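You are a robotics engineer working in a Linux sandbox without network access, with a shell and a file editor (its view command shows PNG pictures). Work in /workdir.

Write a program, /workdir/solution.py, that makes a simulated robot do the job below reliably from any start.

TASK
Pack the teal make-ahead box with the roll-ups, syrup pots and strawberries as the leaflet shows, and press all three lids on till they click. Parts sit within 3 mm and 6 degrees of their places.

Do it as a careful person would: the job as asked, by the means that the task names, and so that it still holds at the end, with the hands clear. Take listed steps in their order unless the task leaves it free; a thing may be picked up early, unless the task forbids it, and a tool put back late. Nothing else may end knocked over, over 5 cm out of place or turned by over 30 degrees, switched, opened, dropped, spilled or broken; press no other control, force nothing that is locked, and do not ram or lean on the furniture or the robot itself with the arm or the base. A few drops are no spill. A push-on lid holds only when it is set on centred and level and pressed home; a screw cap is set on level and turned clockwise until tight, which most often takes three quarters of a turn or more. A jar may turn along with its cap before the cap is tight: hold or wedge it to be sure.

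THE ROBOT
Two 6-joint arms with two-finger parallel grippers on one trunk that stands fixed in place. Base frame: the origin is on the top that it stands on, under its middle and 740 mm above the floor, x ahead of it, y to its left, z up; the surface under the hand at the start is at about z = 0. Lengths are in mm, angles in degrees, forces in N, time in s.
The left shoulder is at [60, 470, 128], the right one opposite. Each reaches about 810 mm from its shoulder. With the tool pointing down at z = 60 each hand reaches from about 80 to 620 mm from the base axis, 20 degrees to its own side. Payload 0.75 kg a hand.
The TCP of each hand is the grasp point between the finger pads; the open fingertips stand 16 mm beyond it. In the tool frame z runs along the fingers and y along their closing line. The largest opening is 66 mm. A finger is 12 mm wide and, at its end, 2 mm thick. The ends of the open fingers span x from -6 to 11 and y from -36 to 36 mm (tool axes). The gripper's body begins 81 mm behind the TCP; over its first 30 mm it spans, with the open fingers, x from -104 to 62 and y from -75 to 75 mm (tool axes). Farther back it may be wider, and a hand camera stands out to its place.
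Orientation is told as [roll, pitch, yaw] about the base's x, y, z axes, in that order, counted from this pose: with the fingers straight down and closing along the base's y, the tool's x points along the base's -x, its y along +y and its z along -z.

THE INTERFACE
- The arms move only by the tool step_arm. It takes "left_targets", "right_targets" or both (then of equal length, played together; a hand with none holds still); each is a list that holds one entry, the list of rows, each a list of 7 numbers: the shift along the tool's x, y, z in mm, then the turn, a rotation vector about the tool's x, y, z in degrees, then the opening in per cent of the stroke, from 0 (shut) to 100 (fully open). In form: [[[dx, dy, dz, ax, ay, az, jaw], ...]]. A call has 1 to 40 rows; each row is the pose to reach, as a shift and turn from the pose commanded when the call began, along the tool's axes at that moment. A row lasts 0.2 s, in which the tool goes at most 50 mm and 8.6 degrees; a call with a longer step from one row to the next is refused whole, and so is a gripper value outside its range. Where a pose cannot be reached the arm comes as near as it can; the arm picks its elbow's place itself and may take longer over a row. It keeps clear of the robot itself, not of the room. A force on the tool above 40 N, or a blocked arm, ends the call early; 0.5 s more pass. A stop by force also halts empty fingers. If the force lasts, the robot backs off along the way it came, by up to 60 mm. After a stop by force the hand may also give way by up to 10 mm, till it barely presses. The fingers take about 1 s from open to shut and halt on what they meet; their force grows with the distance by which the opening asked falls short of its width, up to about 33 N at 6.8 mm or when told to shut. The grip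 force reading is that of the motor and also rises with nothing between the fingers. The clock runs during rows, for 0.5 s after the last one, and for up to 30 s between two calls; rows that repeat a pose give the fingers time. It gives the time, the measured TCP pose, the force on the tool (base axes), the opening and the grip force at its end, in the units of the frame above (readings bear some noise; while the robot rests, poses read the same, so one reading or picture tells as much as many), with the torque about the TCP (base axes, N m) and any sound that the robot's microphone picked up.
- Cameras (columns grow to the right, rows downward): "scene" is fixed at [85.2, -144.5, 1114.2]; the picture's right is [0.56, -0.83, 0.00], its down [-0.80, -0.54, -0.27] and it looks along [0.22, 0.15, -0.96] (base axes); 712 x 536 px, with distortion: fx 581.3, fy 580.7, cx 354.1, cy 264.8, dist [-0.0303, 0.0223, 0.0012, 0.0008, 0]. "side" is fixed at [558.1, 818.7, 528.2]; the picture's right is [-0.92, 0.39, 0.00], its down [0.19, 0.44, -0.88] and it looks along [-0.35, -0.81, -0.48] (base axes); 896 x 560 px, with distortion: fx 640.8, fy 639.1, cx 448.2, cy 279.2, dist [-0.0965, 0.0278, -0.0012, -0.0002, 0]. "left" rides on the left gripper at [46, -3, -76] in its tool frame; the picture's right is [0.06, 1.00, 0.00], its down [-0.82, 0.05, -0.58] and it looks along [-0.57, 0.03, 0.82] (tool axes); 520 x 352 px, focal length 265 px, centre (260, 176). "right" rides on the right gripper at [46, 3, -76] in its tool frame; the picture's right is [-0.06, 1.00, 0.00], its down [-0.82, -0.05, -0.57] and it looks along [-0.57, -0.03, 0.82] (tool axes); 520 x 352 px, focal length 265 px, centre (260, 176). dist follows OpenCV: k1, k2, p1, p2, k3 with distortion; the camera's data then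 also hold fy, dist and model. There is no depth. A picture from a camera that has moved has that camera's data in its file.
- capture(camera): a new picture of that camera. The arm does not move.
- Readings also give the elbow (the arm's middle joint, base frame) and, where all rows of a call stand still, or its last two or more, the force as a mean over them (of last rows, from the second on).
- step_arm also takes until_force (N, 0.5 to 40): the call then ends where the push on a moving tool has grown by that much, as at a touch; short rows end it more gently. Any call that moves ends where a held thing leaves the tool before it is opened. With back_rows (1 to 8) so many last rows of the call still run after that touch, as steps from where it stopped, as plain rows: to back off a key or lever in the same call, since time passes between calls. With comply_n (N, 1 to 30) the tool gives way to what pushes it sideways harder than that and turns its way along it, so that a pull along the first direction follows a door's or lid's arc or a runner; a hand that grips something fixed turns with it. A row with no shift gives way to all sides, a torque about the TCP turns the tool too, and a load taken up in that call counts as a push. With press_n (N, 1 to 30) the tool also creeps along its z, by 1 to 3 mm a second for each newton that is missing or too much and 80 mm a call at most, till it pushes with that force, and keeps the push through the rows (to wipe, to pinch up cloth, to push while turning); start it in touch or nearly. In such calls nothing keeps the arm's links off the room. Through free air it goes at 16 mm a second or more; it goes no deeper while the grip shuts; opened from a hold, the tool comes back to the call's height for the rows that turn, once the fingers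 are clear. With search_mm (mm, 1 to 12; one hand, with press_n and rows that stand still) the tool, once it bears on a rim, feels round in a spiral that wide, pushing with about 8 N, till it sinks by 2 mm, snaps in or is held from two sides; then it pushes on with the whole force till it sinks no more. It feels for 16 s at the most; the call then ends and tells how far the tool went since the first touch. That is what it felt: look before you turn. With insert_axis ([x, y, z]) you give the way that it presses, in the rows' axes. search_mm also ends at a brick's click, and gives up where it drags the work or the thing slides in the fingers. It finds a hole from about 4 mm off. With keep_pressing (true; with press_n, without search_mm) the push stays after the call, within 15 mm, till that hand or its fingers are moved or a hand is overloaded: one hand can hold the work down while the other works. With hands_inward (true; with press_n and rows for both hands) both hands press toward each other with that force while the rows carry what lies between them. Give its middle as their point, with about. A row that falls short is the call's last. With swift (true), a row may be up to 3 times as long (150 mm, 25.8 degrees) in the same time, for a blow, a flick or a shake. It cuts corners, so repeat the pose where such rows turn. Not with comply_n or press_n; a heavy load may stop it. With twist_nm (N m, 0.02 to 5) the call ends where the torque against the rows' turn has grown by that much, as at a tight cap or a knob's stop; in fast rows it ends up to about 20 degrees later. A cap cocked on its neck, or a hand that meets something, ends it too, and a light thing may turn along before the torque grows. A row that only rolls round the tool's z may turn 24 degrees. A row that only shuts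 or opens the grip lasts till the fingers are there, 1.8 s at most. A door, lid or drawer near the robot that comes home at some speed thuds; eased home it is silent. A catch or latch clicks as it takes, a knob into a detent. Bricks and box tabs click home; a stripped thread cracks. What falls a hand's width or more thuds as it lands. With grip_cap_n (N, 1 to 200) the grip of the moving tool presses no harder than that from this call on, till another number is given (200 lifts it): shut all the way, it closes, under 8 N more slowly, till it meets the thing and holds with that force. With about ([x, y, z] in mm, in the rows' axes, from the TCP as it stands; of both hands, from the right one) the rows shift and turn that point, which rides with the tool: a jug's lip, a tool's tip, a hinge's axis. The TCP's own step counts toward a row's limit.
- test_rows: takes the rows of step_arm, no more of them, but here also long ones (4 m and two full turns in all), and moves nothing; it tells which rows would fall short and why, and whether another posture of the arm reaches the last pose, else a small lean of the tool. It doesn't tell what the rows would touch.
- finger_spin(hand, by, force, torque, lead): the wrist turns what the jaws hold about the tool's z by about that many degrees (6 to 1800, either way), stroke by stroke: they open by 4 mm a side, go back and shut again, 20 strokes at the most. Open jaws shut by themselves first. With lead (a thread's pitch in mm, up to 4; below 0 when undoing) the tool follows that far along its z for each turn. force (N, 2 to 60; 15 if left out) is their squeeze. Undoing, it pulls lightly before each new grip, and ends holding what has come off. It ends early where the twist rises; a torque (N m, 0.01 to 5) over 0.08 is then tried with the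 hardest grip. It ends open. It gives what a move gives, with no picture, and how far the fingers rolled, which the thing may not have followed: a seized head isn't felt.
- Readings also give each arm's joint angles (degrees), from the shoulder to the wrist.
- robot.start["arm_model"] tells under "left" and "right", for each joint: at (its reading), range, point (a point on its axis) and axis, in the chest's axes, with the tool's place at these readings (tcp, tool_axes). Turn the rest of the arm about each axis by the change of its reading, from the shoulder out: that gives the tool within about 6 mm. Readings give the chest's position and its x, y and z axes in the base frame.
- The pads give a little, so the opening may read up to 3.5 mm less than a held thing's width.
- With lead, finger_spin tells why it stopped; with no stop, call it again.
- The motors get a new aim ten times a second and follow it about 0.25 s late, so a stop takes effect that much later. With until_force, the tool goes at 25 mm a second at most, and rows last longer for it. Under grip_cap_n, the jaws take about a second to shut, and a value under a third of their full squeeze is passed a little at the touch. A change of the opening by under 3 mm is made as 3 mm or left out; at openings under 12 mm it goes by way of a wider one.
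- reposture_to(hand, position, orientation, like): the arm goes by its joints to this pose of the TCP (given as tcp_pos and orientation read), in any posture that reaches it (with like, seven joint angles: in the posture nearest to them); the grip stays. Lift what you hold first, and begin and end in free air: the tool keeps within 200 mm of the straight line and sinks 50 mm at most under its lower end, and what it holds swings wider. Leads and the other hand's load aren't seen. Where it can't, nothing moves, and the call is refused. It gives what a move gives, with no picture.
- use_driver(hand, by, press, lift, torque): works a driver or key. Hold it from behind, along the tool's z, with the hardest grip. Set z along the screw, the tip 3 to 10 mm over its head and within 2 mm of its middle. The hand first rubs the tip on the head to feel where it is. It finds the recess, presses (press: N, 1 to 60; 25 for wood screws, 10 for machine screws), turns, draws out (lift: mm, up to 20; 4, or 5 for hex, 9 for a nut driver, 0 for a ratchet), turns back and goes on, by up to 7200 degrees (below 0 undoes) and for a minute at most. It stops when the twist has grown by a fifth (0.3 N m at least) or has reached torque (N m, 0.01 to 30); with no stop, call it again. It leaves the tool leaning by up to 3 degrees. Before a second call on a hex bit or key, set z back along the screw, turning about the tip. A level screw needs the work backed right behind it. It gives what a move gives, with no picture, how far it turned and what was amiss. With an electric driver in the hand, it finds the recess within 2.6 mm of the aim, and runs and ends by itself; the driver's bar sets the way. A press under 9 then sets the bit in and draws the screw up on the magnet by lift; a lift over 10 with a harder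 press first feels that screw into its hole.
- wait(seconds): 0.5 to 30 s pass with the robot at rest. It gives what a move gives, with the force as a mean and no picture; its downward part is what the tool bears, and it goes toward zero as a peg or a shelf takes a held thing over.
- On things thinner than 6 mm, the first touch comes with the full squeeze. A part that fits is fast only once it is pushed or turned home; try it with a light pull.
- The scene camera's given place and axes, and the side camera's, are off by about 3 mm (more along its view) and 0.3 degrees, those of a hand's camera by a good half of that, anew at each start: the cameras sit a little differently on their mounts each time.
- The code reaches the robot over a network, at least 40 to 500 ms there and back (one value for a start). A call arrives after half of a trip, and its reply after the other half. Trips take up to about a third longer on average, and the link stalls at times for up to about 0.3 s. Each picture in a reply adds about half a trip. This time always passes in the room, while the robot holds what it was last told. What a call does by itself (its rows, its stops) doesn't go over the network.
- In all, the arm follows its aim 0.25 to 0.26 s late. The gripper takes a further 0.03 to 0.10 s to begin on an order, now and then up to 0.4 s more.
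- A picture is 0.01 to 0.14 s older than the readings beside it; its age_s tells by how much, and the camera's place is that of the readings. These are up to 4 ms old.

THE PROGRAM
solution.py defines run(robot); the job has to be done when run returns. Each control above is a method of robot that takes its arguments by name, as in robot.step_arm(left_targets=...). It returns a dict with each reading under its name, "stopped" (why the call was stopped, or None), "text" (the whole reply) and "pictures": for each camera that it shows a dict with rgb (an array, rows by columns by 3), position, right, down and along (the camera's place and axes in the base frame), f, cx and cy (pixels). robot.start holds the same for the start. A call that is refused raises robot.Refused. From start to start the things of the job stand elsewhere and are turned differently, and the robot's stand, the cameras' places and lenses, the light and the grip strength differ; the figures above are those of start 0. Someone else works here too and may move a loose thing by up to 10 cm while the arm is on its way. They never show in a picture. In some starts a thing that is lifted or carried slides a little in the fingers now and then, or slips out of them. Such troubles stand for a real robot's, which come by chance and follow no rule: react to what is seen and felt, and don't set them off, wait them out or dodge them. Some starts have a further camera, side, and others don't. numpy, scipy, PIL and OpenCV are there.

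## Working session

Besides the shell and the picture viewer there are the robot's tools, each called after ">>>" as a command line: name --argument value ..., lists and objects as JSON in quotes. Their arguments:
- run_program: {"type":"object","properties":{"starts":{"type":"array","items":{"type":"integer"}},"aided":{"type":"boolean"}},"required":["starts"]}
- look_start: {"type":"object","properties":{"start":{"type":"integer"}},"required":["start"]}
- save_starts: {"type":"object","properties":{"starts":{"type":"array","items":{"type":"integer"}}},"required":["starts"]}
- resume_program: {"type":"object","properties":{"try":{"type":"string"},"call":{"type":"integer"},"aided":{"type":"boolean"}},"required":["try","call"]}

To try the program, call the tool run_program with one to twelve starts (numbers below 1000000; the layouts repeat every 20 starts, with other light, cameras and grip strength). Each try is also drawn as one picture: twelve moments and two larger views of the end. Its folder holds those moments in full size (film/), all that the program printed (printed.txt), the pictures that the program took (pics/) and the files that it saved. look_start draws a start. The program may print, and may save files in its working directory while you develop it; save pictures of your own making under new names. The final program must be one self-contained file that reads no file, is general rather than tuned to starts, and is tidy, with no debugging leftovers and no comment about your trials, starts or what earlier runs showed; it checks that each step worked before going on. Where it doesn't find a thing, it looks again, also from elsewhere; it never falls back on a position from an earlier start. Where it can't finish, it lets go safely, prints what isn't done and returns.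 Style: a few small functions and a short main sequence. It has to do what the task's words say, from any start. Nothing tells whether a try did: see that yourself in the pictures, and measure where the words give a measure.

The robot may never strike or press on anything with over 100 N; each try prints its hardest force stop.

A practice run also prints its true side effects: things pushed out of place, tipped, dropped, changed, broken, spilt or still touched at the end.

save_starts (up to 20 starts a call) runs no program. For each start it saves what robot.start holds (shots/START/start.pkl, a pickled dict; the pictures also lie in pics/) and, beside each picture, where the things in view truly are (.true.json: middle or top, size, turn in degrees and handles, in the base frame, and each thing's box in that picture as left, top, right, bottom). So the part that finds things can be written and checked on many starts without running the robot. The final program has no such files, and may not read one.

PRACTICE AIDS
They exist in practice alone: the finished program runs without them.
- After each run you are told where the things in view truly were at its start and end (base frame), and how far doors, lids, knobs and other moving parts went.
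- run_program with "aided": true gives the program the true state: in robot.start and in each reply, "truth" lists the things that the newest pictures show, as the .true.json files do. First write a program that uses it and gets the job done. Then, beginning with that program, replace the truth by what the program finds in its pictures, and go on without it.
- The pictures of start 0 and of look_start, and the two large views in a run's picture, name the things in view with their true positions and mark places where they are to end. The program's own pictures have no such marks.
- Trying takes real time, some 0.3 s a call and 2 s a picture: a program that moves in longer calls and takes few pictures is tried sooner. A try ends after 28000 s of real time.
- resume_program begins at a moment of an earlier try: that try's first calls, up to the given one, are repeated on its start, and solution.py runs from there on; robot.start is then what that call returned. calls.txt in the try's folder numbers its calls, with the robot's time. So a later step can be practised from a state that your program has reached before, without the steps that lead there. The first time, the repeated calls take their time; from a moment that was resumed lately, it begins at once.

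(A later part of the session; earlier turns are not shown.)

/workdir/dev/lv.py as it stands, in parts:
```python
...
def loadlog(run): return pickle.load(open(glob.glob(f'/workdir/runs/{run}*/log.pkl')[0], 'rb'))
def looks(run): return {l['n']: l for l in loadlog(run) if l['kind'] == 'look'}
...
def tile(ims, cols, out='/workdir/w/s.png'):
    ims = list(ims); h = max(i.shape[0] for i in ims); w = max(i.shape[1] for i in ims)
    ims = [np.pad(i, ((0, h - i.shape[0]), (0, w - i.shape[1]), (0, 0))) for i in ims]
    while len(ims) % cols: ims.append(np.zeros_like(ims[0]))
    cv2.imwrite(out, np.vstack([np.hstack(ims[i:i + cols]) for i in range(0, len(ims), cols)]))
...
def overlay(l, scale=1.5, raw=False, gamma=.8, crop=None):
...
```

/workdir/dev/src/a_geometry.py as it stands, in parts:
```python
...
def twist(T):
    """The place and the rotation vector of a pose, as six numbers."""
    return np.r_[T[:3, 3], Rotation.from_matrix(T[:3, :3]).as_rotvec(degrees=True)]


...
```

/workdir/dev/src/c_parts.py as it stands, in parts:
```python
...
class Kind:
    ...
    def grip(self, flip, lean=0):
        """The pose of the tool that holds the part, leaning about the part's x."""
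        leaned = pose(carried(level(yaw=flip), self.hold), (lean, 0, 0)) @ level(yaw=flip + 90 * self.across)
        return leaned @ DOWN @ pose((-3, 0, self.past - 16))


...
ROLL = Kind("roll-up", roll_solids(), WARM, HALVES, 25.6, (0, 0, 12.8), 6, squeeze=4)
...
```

View /workdir/runs/010_start13/film.png

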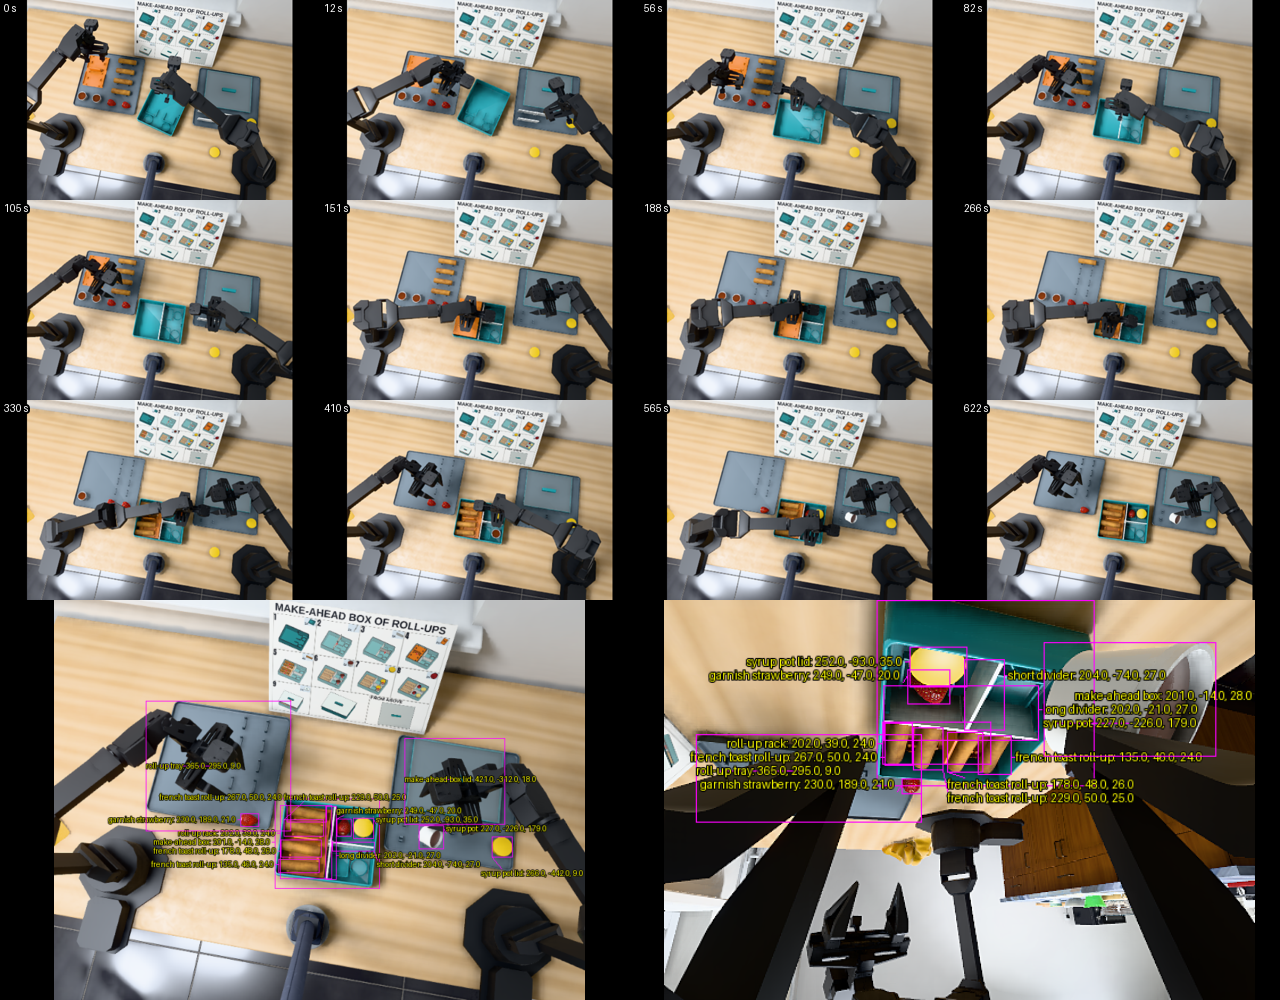

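```bash
cd /workdir; sed -n '50,95p;141,184p' runs/010_start13/printed.txt | cut -c1-330
```

```text
===== long divider cost 0.97 turn 180 gap 13.3

  t=69 r (281.0 -274.9 141.0 | -90.2 tilt 0.0) o66.1 F[0.6, 0.3, 0.5] g0.1    miss [-0.3 -0.3 -1.1  0.   0.1 -0. ]
LOOK 14 right 0.2s: box lid ERR(-1.7 -3.7 0.0|-0.3); pot lid d[-1.   1.4 -0.  -0.   0.  -0. ] ERR(-2.4 -2.7 0.2|0.0); short divider ERR(-1.9 -3.4 -0.0|-0.0); long divider ERR(-1.8 -3.7 0.1|-0.2)

  t=70 r (280.9 -240.1 92.5 | -90.1 tilt 0.1) o66.1 F[-0.7, 0.4, 0.5] g0.1    miss [-0.3 -0.3  0.5  0.1 -0.1  0.1]
LOOK 15 right 0.2s: box lid NO ERR(-1.7 -3.7 0.0|-0.3); short divider ERR(-1.9 -3.4 -0.1|-0.0); long divider ERR(-2.0 -3.7 0.1|-0.1)

  t=72 r (281.0 -238.6 71.6 | -90.0 tilt 0.3) o20.2 F[0.2, 0.0, 1.2] g0.0    miss [-0.2  1.2  0.5  0.2  0.1  0.2]
  t=74 r (282.1 -240.1 47.4 | -90.2 tilt 0.3) o20.2 F[-0.1, -1.0, 1.5] g0.0    miss [ 1.  -0.3  0.3 -0.2  0.1 -0.1]
  t=75 r (282.1 -240.2 47.2 | -90.2 tilt 0.4) o2.9 F[-0.7, -0.8, 5.4] g29.9 {'grip_cap_n': 200}  TOOK long divider opening 2.9 off [-0.51  0.    0.04 -0.   -0.39 -0.  ]

  t=77 r (283.0 -239.5 72.6 | -90.7 tilt 0.6) o2.9 F[0.5, 1.2, -1.4] g29.9    miss [ 0.9  0.7  0.5 -0.2 -0.1 -0.5]
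LOOK 16 right 0.2s: box lid NO ERR(-1.7 -3.8 0.1|-0.3); short divider ERR(-1.9 -3.4 -0.2|-0.0); long divider d[-2.4 -0.5 -6.3 -0.5  4.9 -0.2] ERR(-2.7 -1.8 0.4|0.1)

  t=82 r (222.6 -5.8 122.6 | 179.4 tilt 5.1) o2.9 F[-1.5, -3.0, -1.0] g30.6    miss [ 0.7 -0.3  1.2 -0.2 -0.2 -0.3]
LOOK 17 left 0.4s: box lid NO ERR(-1.7 -3.9 0.1|-0.3); pot lid ERR(-2.4 -3.9 0.7|0.0); short divider ERR(-1.9 -3.5 -0.1|-0.0); long divider d[-2.5 -0.4 -7.2 -0.3  5.1 -0.3]

LOOK 18 right 0.3s: short divider ERR(-2.0 -3.5 -0.1|-0.0); long divider ERR(0.2 -3.6 -0.0|-0.5)
   in hand [  1.52   0.26   9.68  -0.56 -10.64   0.04]

  t=84 r (224.9 -4.1 113.6 | 179.6 tilt 10.5) o2.9 F[-1.7, -3.3, -1.7] g30.3    miss [ 1.2  1.4 -0.4  0.2 -0.   0. ]
  t=86 r (224.2 -5.2 110.4 | 179.7 tilt 10.5) o2.9 F[0.0, 2.5, 0.1] g30.4    miss [ 0.5  0.3  1.8  0.1 -0.   0.1]
  t=87 r (222.9 -5.4 100.9 | 179.7 tilt 10.4) o2.9 F[1.0, -0.8, 1.2] g29.7    miss [-0.8  0.1 -1.7  0.1 -0.1  0.1]
  t=88 r (222.8 -5.4 96.7 | 179.7 tilt 10.7) o2.9 F[0.0, 0.1, 1.2] g30.2    miss [-0.9  0.  -0.9 -0.1  0.1  0.1]
LOOK 19 left 0.4s: box lid NO ERR(-1.8 -3.9 0.1|-0.3); pot lid ERR(-2.3 -2.8 0.3|0.0); pot lid ERR(-2.6 -4.0 0.7|0.0); short divider ERR(-2.0 -3.5 -0.1|-0.0)

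LOOK 20 right 0.2s: short divider ERR(-2.0 -3.5 -0.2|-0.0); box d[-1.2 -0.4  1.   1.  -0.6  0.1]
   TRUE in box long divider (9.0 0.0 44.0 | -90.0 tilt 0.0) t1
   est in box (10.8 0.4 43.8 | -90.0 tilt 1.0)

  t=90 r (222.9 -4.5 84.4 | 179.6 tilt 10.1) o2.9 F[0.4, 0.4, 0.4] g29.9    miss [ 0.4 -0.7 -1.3 -0.   0.3 -0.1]   WIGGLES 0

  t=93 r (223.5 -4.3 56.3 | 179.6 tilt 9.9) o2.9 F[0.1, -1.9, 4.8] g29.8    miss [ 1.1 -0.6  2.1 -0.1  0.1 -0. ]
LOOK 21 left 0.3s: short divider NO ERR(-2.0 -3.5 -0.2|-0.0); long divider ERR(-1.9 -2.8 -1.1|-0.3)

LOOK 22 right 0.2s: long divider ERR(-1.9 -2.8 -1.1|-0.3)
   TRUE in box long divider (8.0 1.0 5.0 | -90.0 tilt 0.0) t2

  t=95 r (223.6 -4.2 53.5 | 179.6 tilt 9.8) o15.8 F[-0.3, 0.5, 0.8] g0.0   
  t=97 r (234.2 -2.4 115.8 | 179.6 tilt 9.7) o15.8 F[0.1, 0.2, -1.9] g0.1    miss [ 0.4  0.4  3.2  0.2 -0.1 -0.1]
  t=98 r (195.0 -5.2 130.1 | 179.9 tilt 0.5) o66.1 F[1.6, 2.9, -0.8] g0.1    miss [-0.1 -0.   0.2  0.1  0.1  0.2]
LOOK 23 right 0.3s: long divider d[-0.4  0.4  1.3 -0.7 -0.1  0. ] ERR(-1.4 -3.1 -1.5|-0.2)
PLACED long divider [-1.28  0.05  0.64  0.33  0.79  0.01]
   TRUE in box long divider (8.0 1.0 4.0 | -90.0 tilt 0.0) t0
===== short divider cost 0.54 turn 0 gap 50.7
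  t=134 r (275.0 -198.8 203.1 | -70.0 tilt 34.9) o66.1 F[-0.6, 0.4, -2.2] g0.0    miss [ 1.7 -1.7 -0.7 -0.1  0.2  0.1]===== rack cost 0.76 turn 0 gap 72.8

  t=137 l (411.0 410.1 134.5 | 89.9 tilt 0.3) o66.1 F[-1.1, -0.6, -0.9] g0.0    miss [-0.4 -0.4 -1.  -0.3 -0.   0.1]
LOOK 34 left 0.3s: 

  t=139 l (410.9 375.3 87.2 | 89.7 tilt 0.4) o66.1 F[0.4, 0.3, 1.2] g0.0    miss [-0.2 -0.4  1.3 -0.2 -0.1 -0.1]
LOOK 35 left 0.3s: box NO

  t=141 l (411.3 375.2 66.5 | 89.8 tilt 0.2) o19.6 F[-0.6, 0.9, 1.3] g0.0    miss [ 0.2 -0.5  0.4  0.   0.2  0. ]
  t=142 l (412.0 375.2 40.9 | 89.9 tilt 0.2) o19.6 F[0.4, -0.3, -0.5] g0.0    miss [ 0.9 -0.6 -0.1  0.   0.2  0. ]
  t=144 l (412.4 375.0 40.6 | 89.7 tilt 0.3) o3.2 F[-0.1, -0.6, 5.5] g30.1 {'grip_cap_n': 200}  TOOK rack opening 3.2 off [ 0.75 -0.   -0.41 -0.    0.09 -0.  ]

  t=146 l (412.1 375.0 64.5 | 89.5 tilt 0.3) o3.2 F[0.0, 0.8, -3.0] g29.9    miss [-0.3  0.  -1.1 -0.  -0.  -0.1]
LOOK 36 left 0.1s: 

  t=151 l (197.6 56.0 106.2 | 89.5 tilt 2.0) o3.2 F[-0.7, 2.4, -0.6] g30.5    miss [ 1.   2.  -1.8  0.4 -0.5  0. ]
LOOK 37 right 0.5s: syrup pot NO; syrup pot NO; long divider ERR(-1.9 -3.9 -0.5|-0.3); short divider d[ 0.4 -0.3  2.7 -0.  -0.3 -0. ] ERR(-2.3 -4.5 -1.4|0.5); box d[ 3.1 -0.5 -0.4 -0.8 -0.8 -0.4] ERR(-1.4 -4.2 -1.8|-0.8); rack ERR(-1.1 -2.9 -1.4|-0.5)

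LOOK 38 left 0.1s: 
   in hand [ 1.04  0.03 -0.19 -0.   -0.18 -0.06]

  t=153 l (195.5 51.2 94.7 | 89.0 tilt 0.8) o3.2 F[-0.2, -1.3, 0.5] g29.5    miss [-1.4 -0.7 -0.8  0.2 -0.1 -0.1]
  t=156 l (197.2 52.7 58.2 | 88.7 tilt 0.7) o3.2 F[-1.0, 6.4, 5.6] g29.8    miss [ 0.3  0.8  2.7  0.1 -0.  -0.4]
  t=157 l (197.7 52.8 55.8 | 88.9 tilt 1.1) o3.2 F[-1.2, 8.9, 17.8] g29.9    miss [ 0.9  1.   6.2 -0.3 -0.2 -0.2]
  t=158 l (198.0 52.1 55.7 | 89.1 tilt 1.3) o3.2 F[-3.3, 13.0, 25.7] g30.2    miss [ 1.2  0.3 11.2 -0.7 -0.2  0. ]
LOOK 39 right 0.4s: roll-up NO; strawberry NO; syrup pot NO; syrup pot NO; long divider NO; box ERR(-1.3 -4.0 -2.3|-0.8); rack d[  9.9  -0.6  -0.3  -0.9 -14.8  -0.4] ERR(-1.1 -11.5 -2.2|-0.3)

LOOK 40 left 0.2s: short divider ERR(-2.2 -2.6 -0.9|0.4); rack d[-1.1  0.2  2.8  0.5 -5.  -0.2] ERR(-1.3 -9.3 -0.1|-0.6)
   TRUE in box rack (-53.0 1.0 22.0 | -1.0 tilt 0.0) t21
   est in box (-46.5 0.8 24.8 | -0.6 tilt 20.3)

  t=161 l (197.7 43.8 43.7 | 90.0 tilt 18.3) o3.2 F[-4.7, 12.8, 30.4] g29.3    miss [ 0.9 -3.2 12.5 -1.  -0.2 -0.1]
LOOK 41 right 0.4s: roll-up NO; syrup pot NO; syrup pot NO; long divider NO; box ERR(-2.4 -3.6 -2.6|-0.7); rack d[ 4.4 -0.2 -2.3 -0.4 -4.7 -0.1] ERR(-2.0 -9.5 -13.7|0.0)

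LOOK 42 left 0.2s: long divider NO; rack d[  2.6  -0.2  13.4   0.  -15.6  -0.6] ERR(-2.3 -10.6 -0.1|-0.8)
   TRUE in box rack (-52.0 1.0 22.0 | -1.0 tilt 0.0) t21

  t=164 l (202.2 43.5 41.1 | 90.7 tilt 18.3) o15.1 F[-0.1, 7.5, 27.2] g0.0   
  t=166 l (200.9 24.1 84.1 | 91.0 tilt 19.1) o15.1 F[-1.5, 3.3, -0.5] g0.1    miss [  0.4  -0.6 -14.    0.9   0.3   0.4]
  t=168 l (196.0 74.7 106.5 | 89.7 tilt 0.4) o65.9 F[0.8, -3.4, -0.5] g0.0    miss [ -1.2  -1.9 -13.9   0.9   0.2   0.4]
LOOK 43 left 0.5s: box lid NO ERR(-1.4 -4.2 -0.1|-0.3); pot lid NO ERR(-1.5 -2.9 0.2|0.0); rack d[ 1.3 -3.5  1.7 -0.7  0.6  0.9] ERR(-1.2 -10.4 -0.6|-0.4)
PLACED rack [ 10.73   1.67  21.07  -0.23 -21.09   0.28]
   TRUE in box rack (-51.0 1.0 22.0 | 0.0 tilt 0.0) t22
===== roll-up cost 0.48 turn 0 gap 16.0
```

```bash
cd /workdir; python dev/lv.py 010 33,36,37,38 2 1.7
```

```text
(no output)
```

View /workdir/w/s.png

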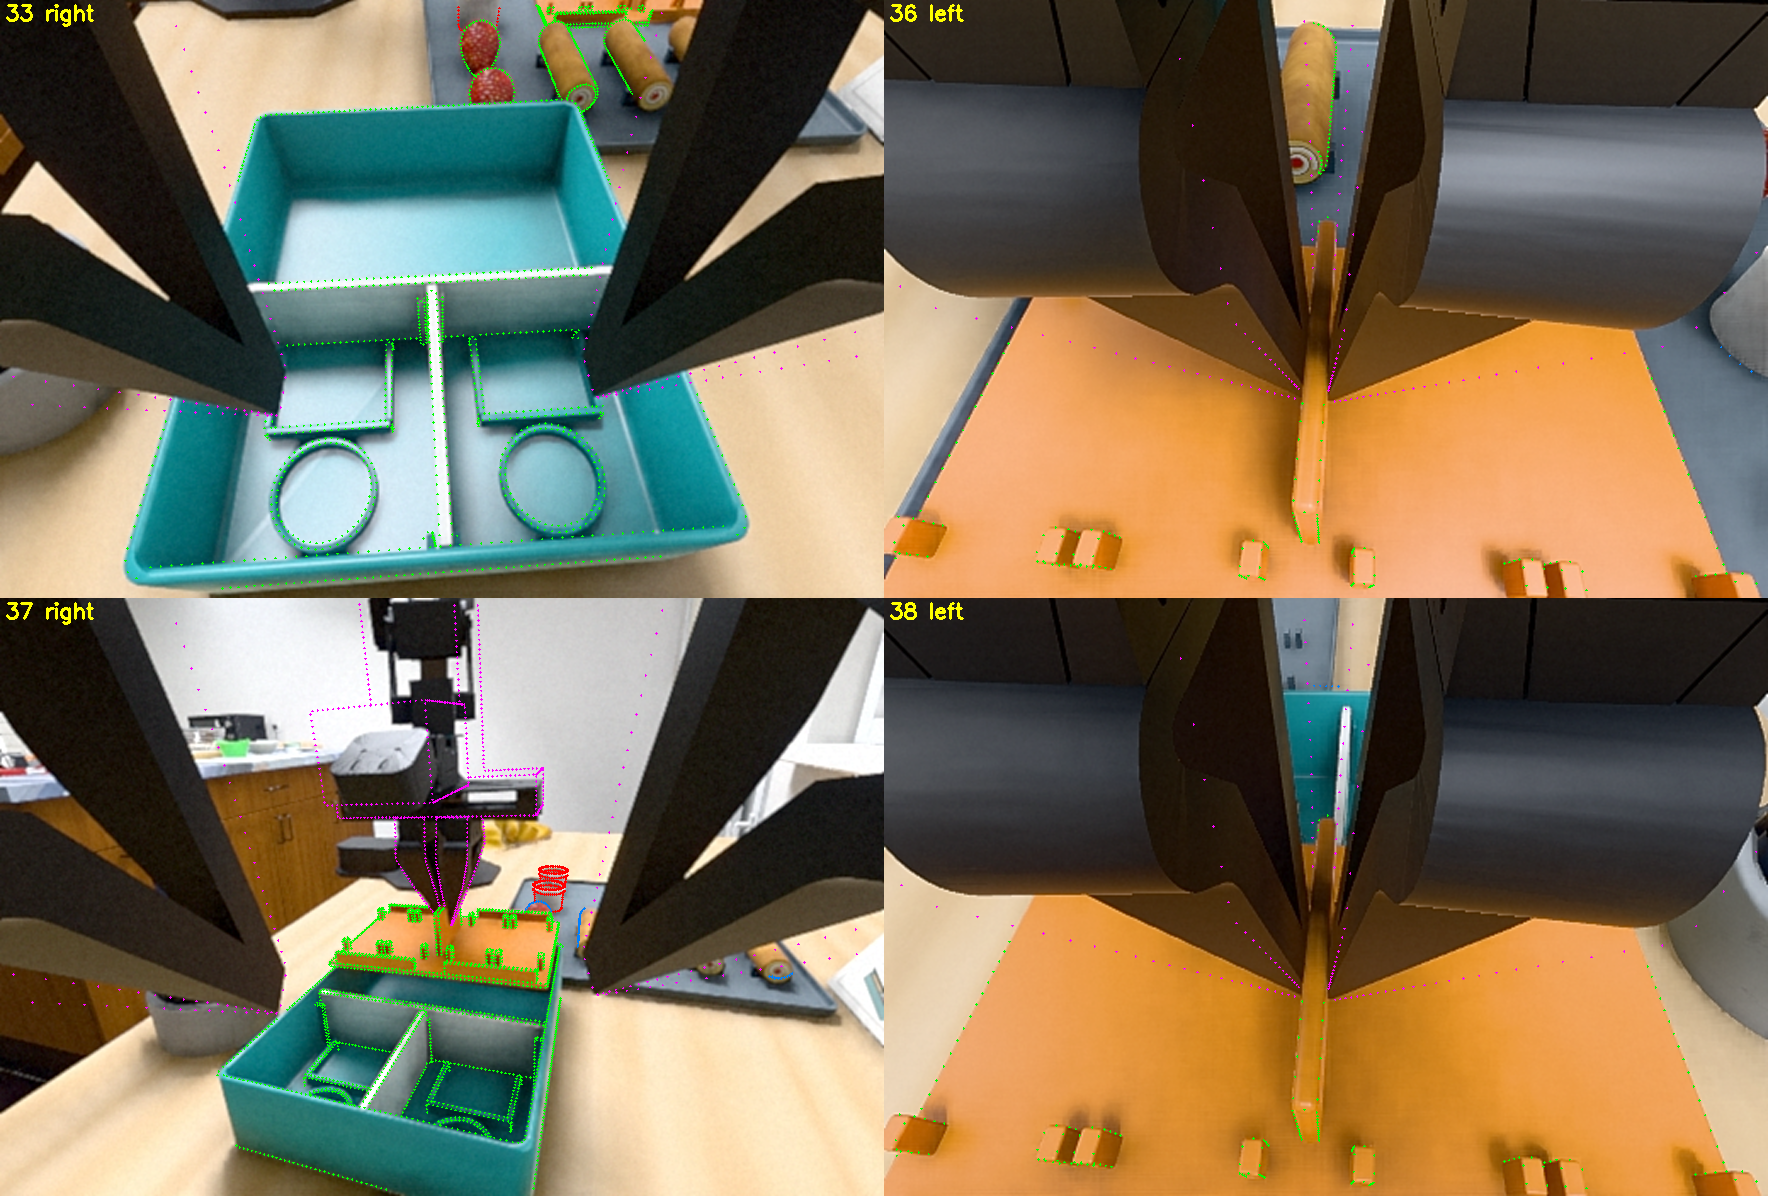

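```bash
cd /workdir; sed -n '184,226p' runs/010_start13/printed.txt | cut -c1-250; python dev/lv.py 010 45,46,47,48 2 1.7
```

```text
===== roll-up cost 0.48 turn 0 gap 16.0

  t=171 l (314.2 254.4 124.0 | 89.6 tilt 13.4) o65.9 F[1.0, -1.6, 0.3] g0.1    miss [-0.1 -0.4 -2.7 -0.2  0.6 -0.3]
LOOK 44 left 0.3s: box lid ERR(-1.4 -4.1 -0.3|-0.3); roll-up ERR(1.5 -2.7 0.3|-0.1); rack ERR(-1.0 -10.1 -0.6|-0.5)

  t=172 l (314.6 219.7 76.5 | 90.1 tilt 14.2) o65.9 F[-1.1, 1.3, 0.1] g0.1    miss [ 0.5 -0.2 -0.3 -0.2 -0.2  0.3]
LOOK 45 left 0.2s: roll-up ERR(1.4 -2.8 0.2|-0.2); rack ERR(-1.0 -10.1 -0.4|-0.5)

  t=174 l (314.3 220.4 55.4 | 90.0 tilt 14.1) o41.9 F[0.5, -0.6, 0.7] g0.1    miss [ 0.4  0.4  0.   0.  -0.1  0.2]
  t=176 l (314.1 219.9 32.0 | 90.0 tilt 14.1) o41.9 F[0.9, -0.6, 1.3] g0.2    miss [ 0.1 -0.1  0.3  0.  -0.1  0.2]
  t=178 l (313.0 220.9 30.3 | 89.6 tilt 14.0) o20.3 F[-1.4, -0.7, 1.8] g1.4 {'grip_cap_n': 4}  TOOK roll-up opening 20.3 off [-0.89  0.   -1.16 -0.    0.01 -0.  ]

  t=180 l (312.2 220.5 55.6 | 89.4 tilt 14.1) o21.2 F[0.3, -0.2, -3.6] g4.1    miss [-0.7 -0.3  0.3 -0.  -0.1 -0.2]
LOOK 46 left 0.1s: roll-up ERR(1.3 -2.8 0.2|-0.2); roll-up d[  6.4   2.6 -10.4   0.   -7.6  -3.2] ERR(3.1 -8.9 -10.4|-3.9)

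  t=184 l (256.3 55.0 103.9 | 92.3 tilt 16.6) o21.1 F[-1.2, 3.1, -0.1] g4.2    miss [-0.5  0.5 -0.3 -0.  -0.3 -0.4]
LOOK 47 right 0.5s: roll-up NO ERR(1.3 -2.8 0.2|-0.2); rack ERR(-1.1 -10.1 -0.3|-0.5); syrup pot NO; syrup pot NO; long divider NO; box d[ 2.3  0.3 -1.1  0.1 -0.3 -0.2] ERR(-1.6 -4.7 -3.1|-0.8); roll-up NO ERR(2.6 -6.0 -12.2|-4.1)

LOOK 48 left 0.3s: box lid NO ERR(-1.4 -4.0 -0.3|-0.3); rack ERR(-1.1 -9.9 -0.3|-0.5); box ERR(-1.5 -4.2 -3.4|-0.7); roll-up ERR(2.4 -6.8 -12.3|-4.1)
   in hand [-4.58 -0.05  9.61  0.   -8.11  1.28]

  t=186 l (256.2 52.6 91.1 | 92.5 tilt 16.0) o21.1 F[-0.3, -1.0, 1.1] g3.9    miss [-1.  -0.8  0.2  0.1  0.2 -0.1]
  t=188 l (258.5 53.2 59.3 | 93.1 tilt 16.2) o21.1 F[0.5, -0.7, 1.2] g3.6    miss [ 1.4 -0.1  0.5  0.1 -0.   0.5]
  t=189 l (258.5 53.7 53.2 | 93.1 tilt 16.2) o21.1 F[0.4, 0.7, 1.5] g3.6    miss [ 1.4  0.3  0.3  0.  -0.   0.5]
  t=191 l (258.4 53.6 48.6 | 92.9 tilt 16.0) o21.1 F[1.3, -0.2, 0.9] g3.9    miss [ 1.2  0.2  0.7 -0.2  0.1  0.3]
LOOK 49 right 0.4s: roll-up NO ERR(1.3 -2.8 0.2|-0.2); rack ERR(-0.2 -10.0 -0.2|-0.5); long divider NO; box ERR(-1.5 -4.3 -3.5|-0.7); roll-up NO ERR(2.4 -7.1 -12.9|1.6)

LOOK 50 left 0.2s: rack ERR(-0.2 -10.0 -0.1|-0.5); box ERR(-1.0 -4.0 -3.2|-0.9); roll-up NO ERR(2.5 -7.0 -13.3|1.6)
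   TRUE in box roll-up (-221.0 285.0 9.2 | 0.0 tilt 0.0) t6 (-221.0 229.0 9.2 | 0.0 tilt 0.0) t6 (-221.0 173.0 9.2 | 0.0 tilt 0.0) t6 (-56.0 62.0 29.2 | -2.0 tilt 0.0) t20
   est in box (-53.9 64.8 18.7 | 0.6 tilt 0.4)

  t=193 l (260.0 52.4 41.9 | 92.4 tilt 16.6) o21.1 F[-0.9, 2.5, 15.4] g3.8    miss [ 2.4 -0.8  8.5 -0.7 -0.5  0. ]
LOOK 51 right 0.4s: roll-up NO ERR(1.3 -2.8 0.2|-0.2); rack ERR(-0.2 -10.0 -0.1|-0.5); long divider NO; box ERR(-1.1 -4.1 -3.2|-0.9); roll-up NO ERR(3.5 -8.5 -18.5|1.1)

LOOK 52 left 0.2s: rack ERR(-0.3 -10.0 -0.0|-0.6); box ERR(-1.0 -4.1 -3.1|-1.0); roll-up NO ERR(3.6 -8.6 -18.4|1.1)
   TRUE in box roll-up (-221.0 285.0 9.2 | 0.0 tilt 0.0) t6 (-221.0 229.0 9.2 | 0.0 tilt 0.0) t6 (-221.0 173.0 9.2 | 0.0 tilt 0.0) t6 (-56.0 63.0 28.2 | -2.0 tilt 0.0) t19

  t=195 l (263.5 52.5 43.5 | 92.1 tilt 17.1) o29.5 F[1.1, 1.3, 16.6] g0.1   
  t=198 l (246.4 46.5 101.2 | 92.0 tilt 17.0) o32.9 F[1.1, 0.1, -1.1] g0.1    miss [-0.8  0.7  0.4 -0.1  0.1 -0.2]
  t=199 l (258.7 75.0 109.3 | 88.6 tilt 14.6) o66.1 F[1.0, -3.5, -0.5] g0.0    miss [-2.   0.2 -1.2  0.1  0.1 -0.4]
LOOK 53 left 0.4s: box lid NO ERR(-1.5 -4.0 -0.3|-0.3); rack ERR(0.6 -9.9 -0.0|-0.6); box ERR(-1.0 -3.8 -3.2|-0.9); roll-up NO ERR(6.4 -14.5 -15.9|-0.3)
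PLACED roll-up [ 1.39  6.59  8.05  1.25 -0.96 -0.38]
   TRUE in box roll-up (-221.0 285.0 9.2 | 0.0 tilt 0.0) t6 (-221.0 229.0 9.2 | 0.0 tilt 0.0) t6 (-221.0 173.0 9.2 | 0.0 tilt 0.0) t6 (-62.0 64.0 27.2 | -1.0 tilt 0.0) t20
```

View /workdir/w/s.png

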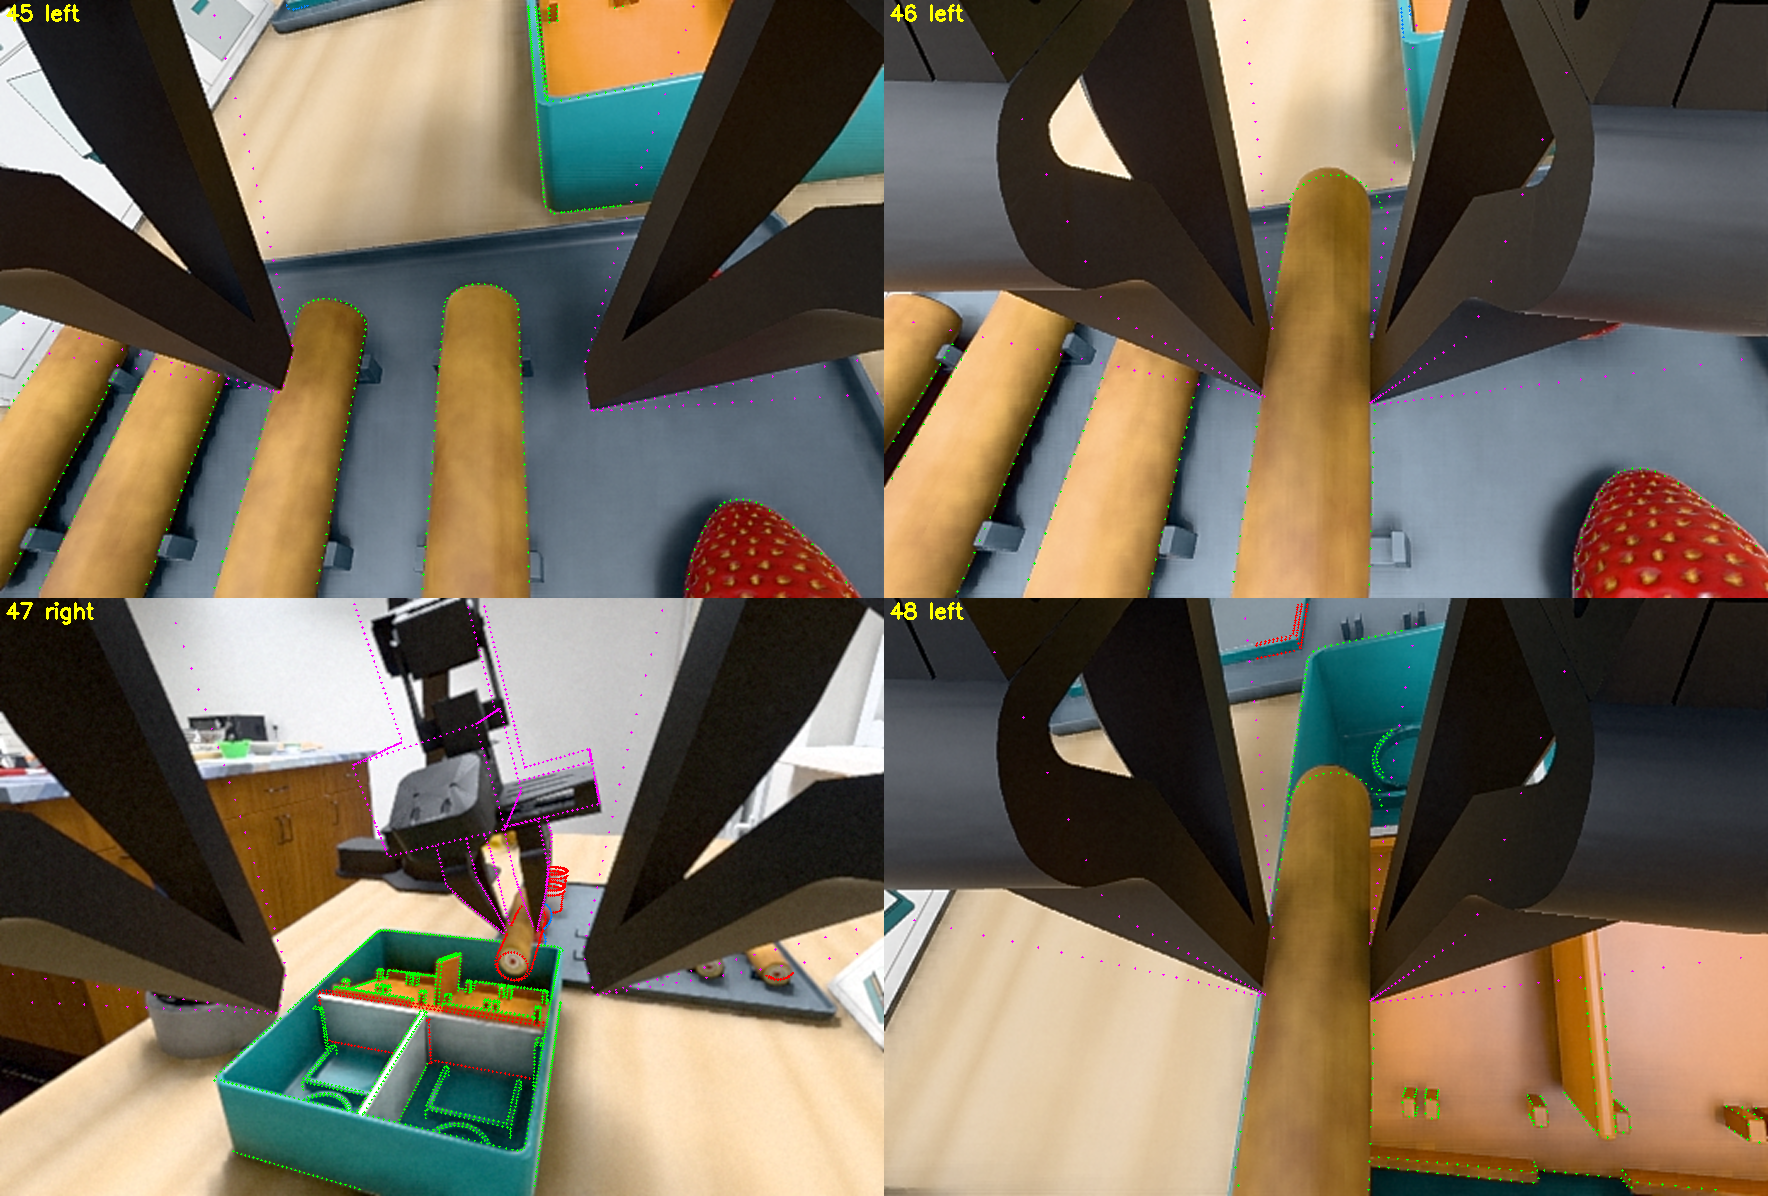

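```bash
cd /workdir; cat > dev/q1.py <<'E'
import sys; sys.path.insert(0,'dev')
from lv import *
L=looks('010')
print([ (t['name'],t['size']) for t in L[1]['truth']])
ims=[]
for n0,n in ((45,46),):
    l=dict(L[n]); 
    k=[i for i,t in enumerate(l['things']) if t[2]][0]
    log=loadlog('010'); i=[j for j,e in enumerate(log) if e['kind']=='look' and e['n']==n][0]
    Ggrip=log[i-2]['pose']; P=L[n0]['things'][k][1]
    inhand=inv(Ggrip)@P; print(twist(inhand@ROLL.grip(0,14)))
    th=list(l['things']); th[k]=(th[k][0], l['arms']['left'][0]@inhand, 'left', True); l['things']=th
    ims.append(overlay(l,3))
tile(ims,1)
E
python dev/q1.py
```

```text
[('make-ahead box', [230.0, 186.0, 56.0]), ('long divider', [177.0, 12.0, 46.0]), ('short divider', [100.0, 4.0, 46.0]), ('roll-up rack', [108.0, 172.0, 40.0]), ('french toast roll-up', [95.0, 25.0, 26.0]), ('french toast roll-up', [95.0, 25.0, 26.0]), ('french toast roll-up', [95.0, 25.0, 26.0]), ('french toast roll-up', [95.0, 25.0, 26.0]), ('syrup pot', [42.0, 42.0, 33.0]), ('garnish strawberry', [43.0, 33.0, 32.0]), ('syrup pot', [42.0, 42.0, 33.0]), ('garnish strawberry', [43.0, 33.0, 32.0]), ('syrup pot lid', [48.0, 48.0, 10.0]), ('syrup pot lid', [48.0, 48.0, 10.0]), ('make-ahead box lid', [237.0, 193.0, 27.0]), ('box lid tray', [320.0, 310.0, 16.0])]
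[-0.89  1.33 -1.16 -0.    0.01 -0.21]
```

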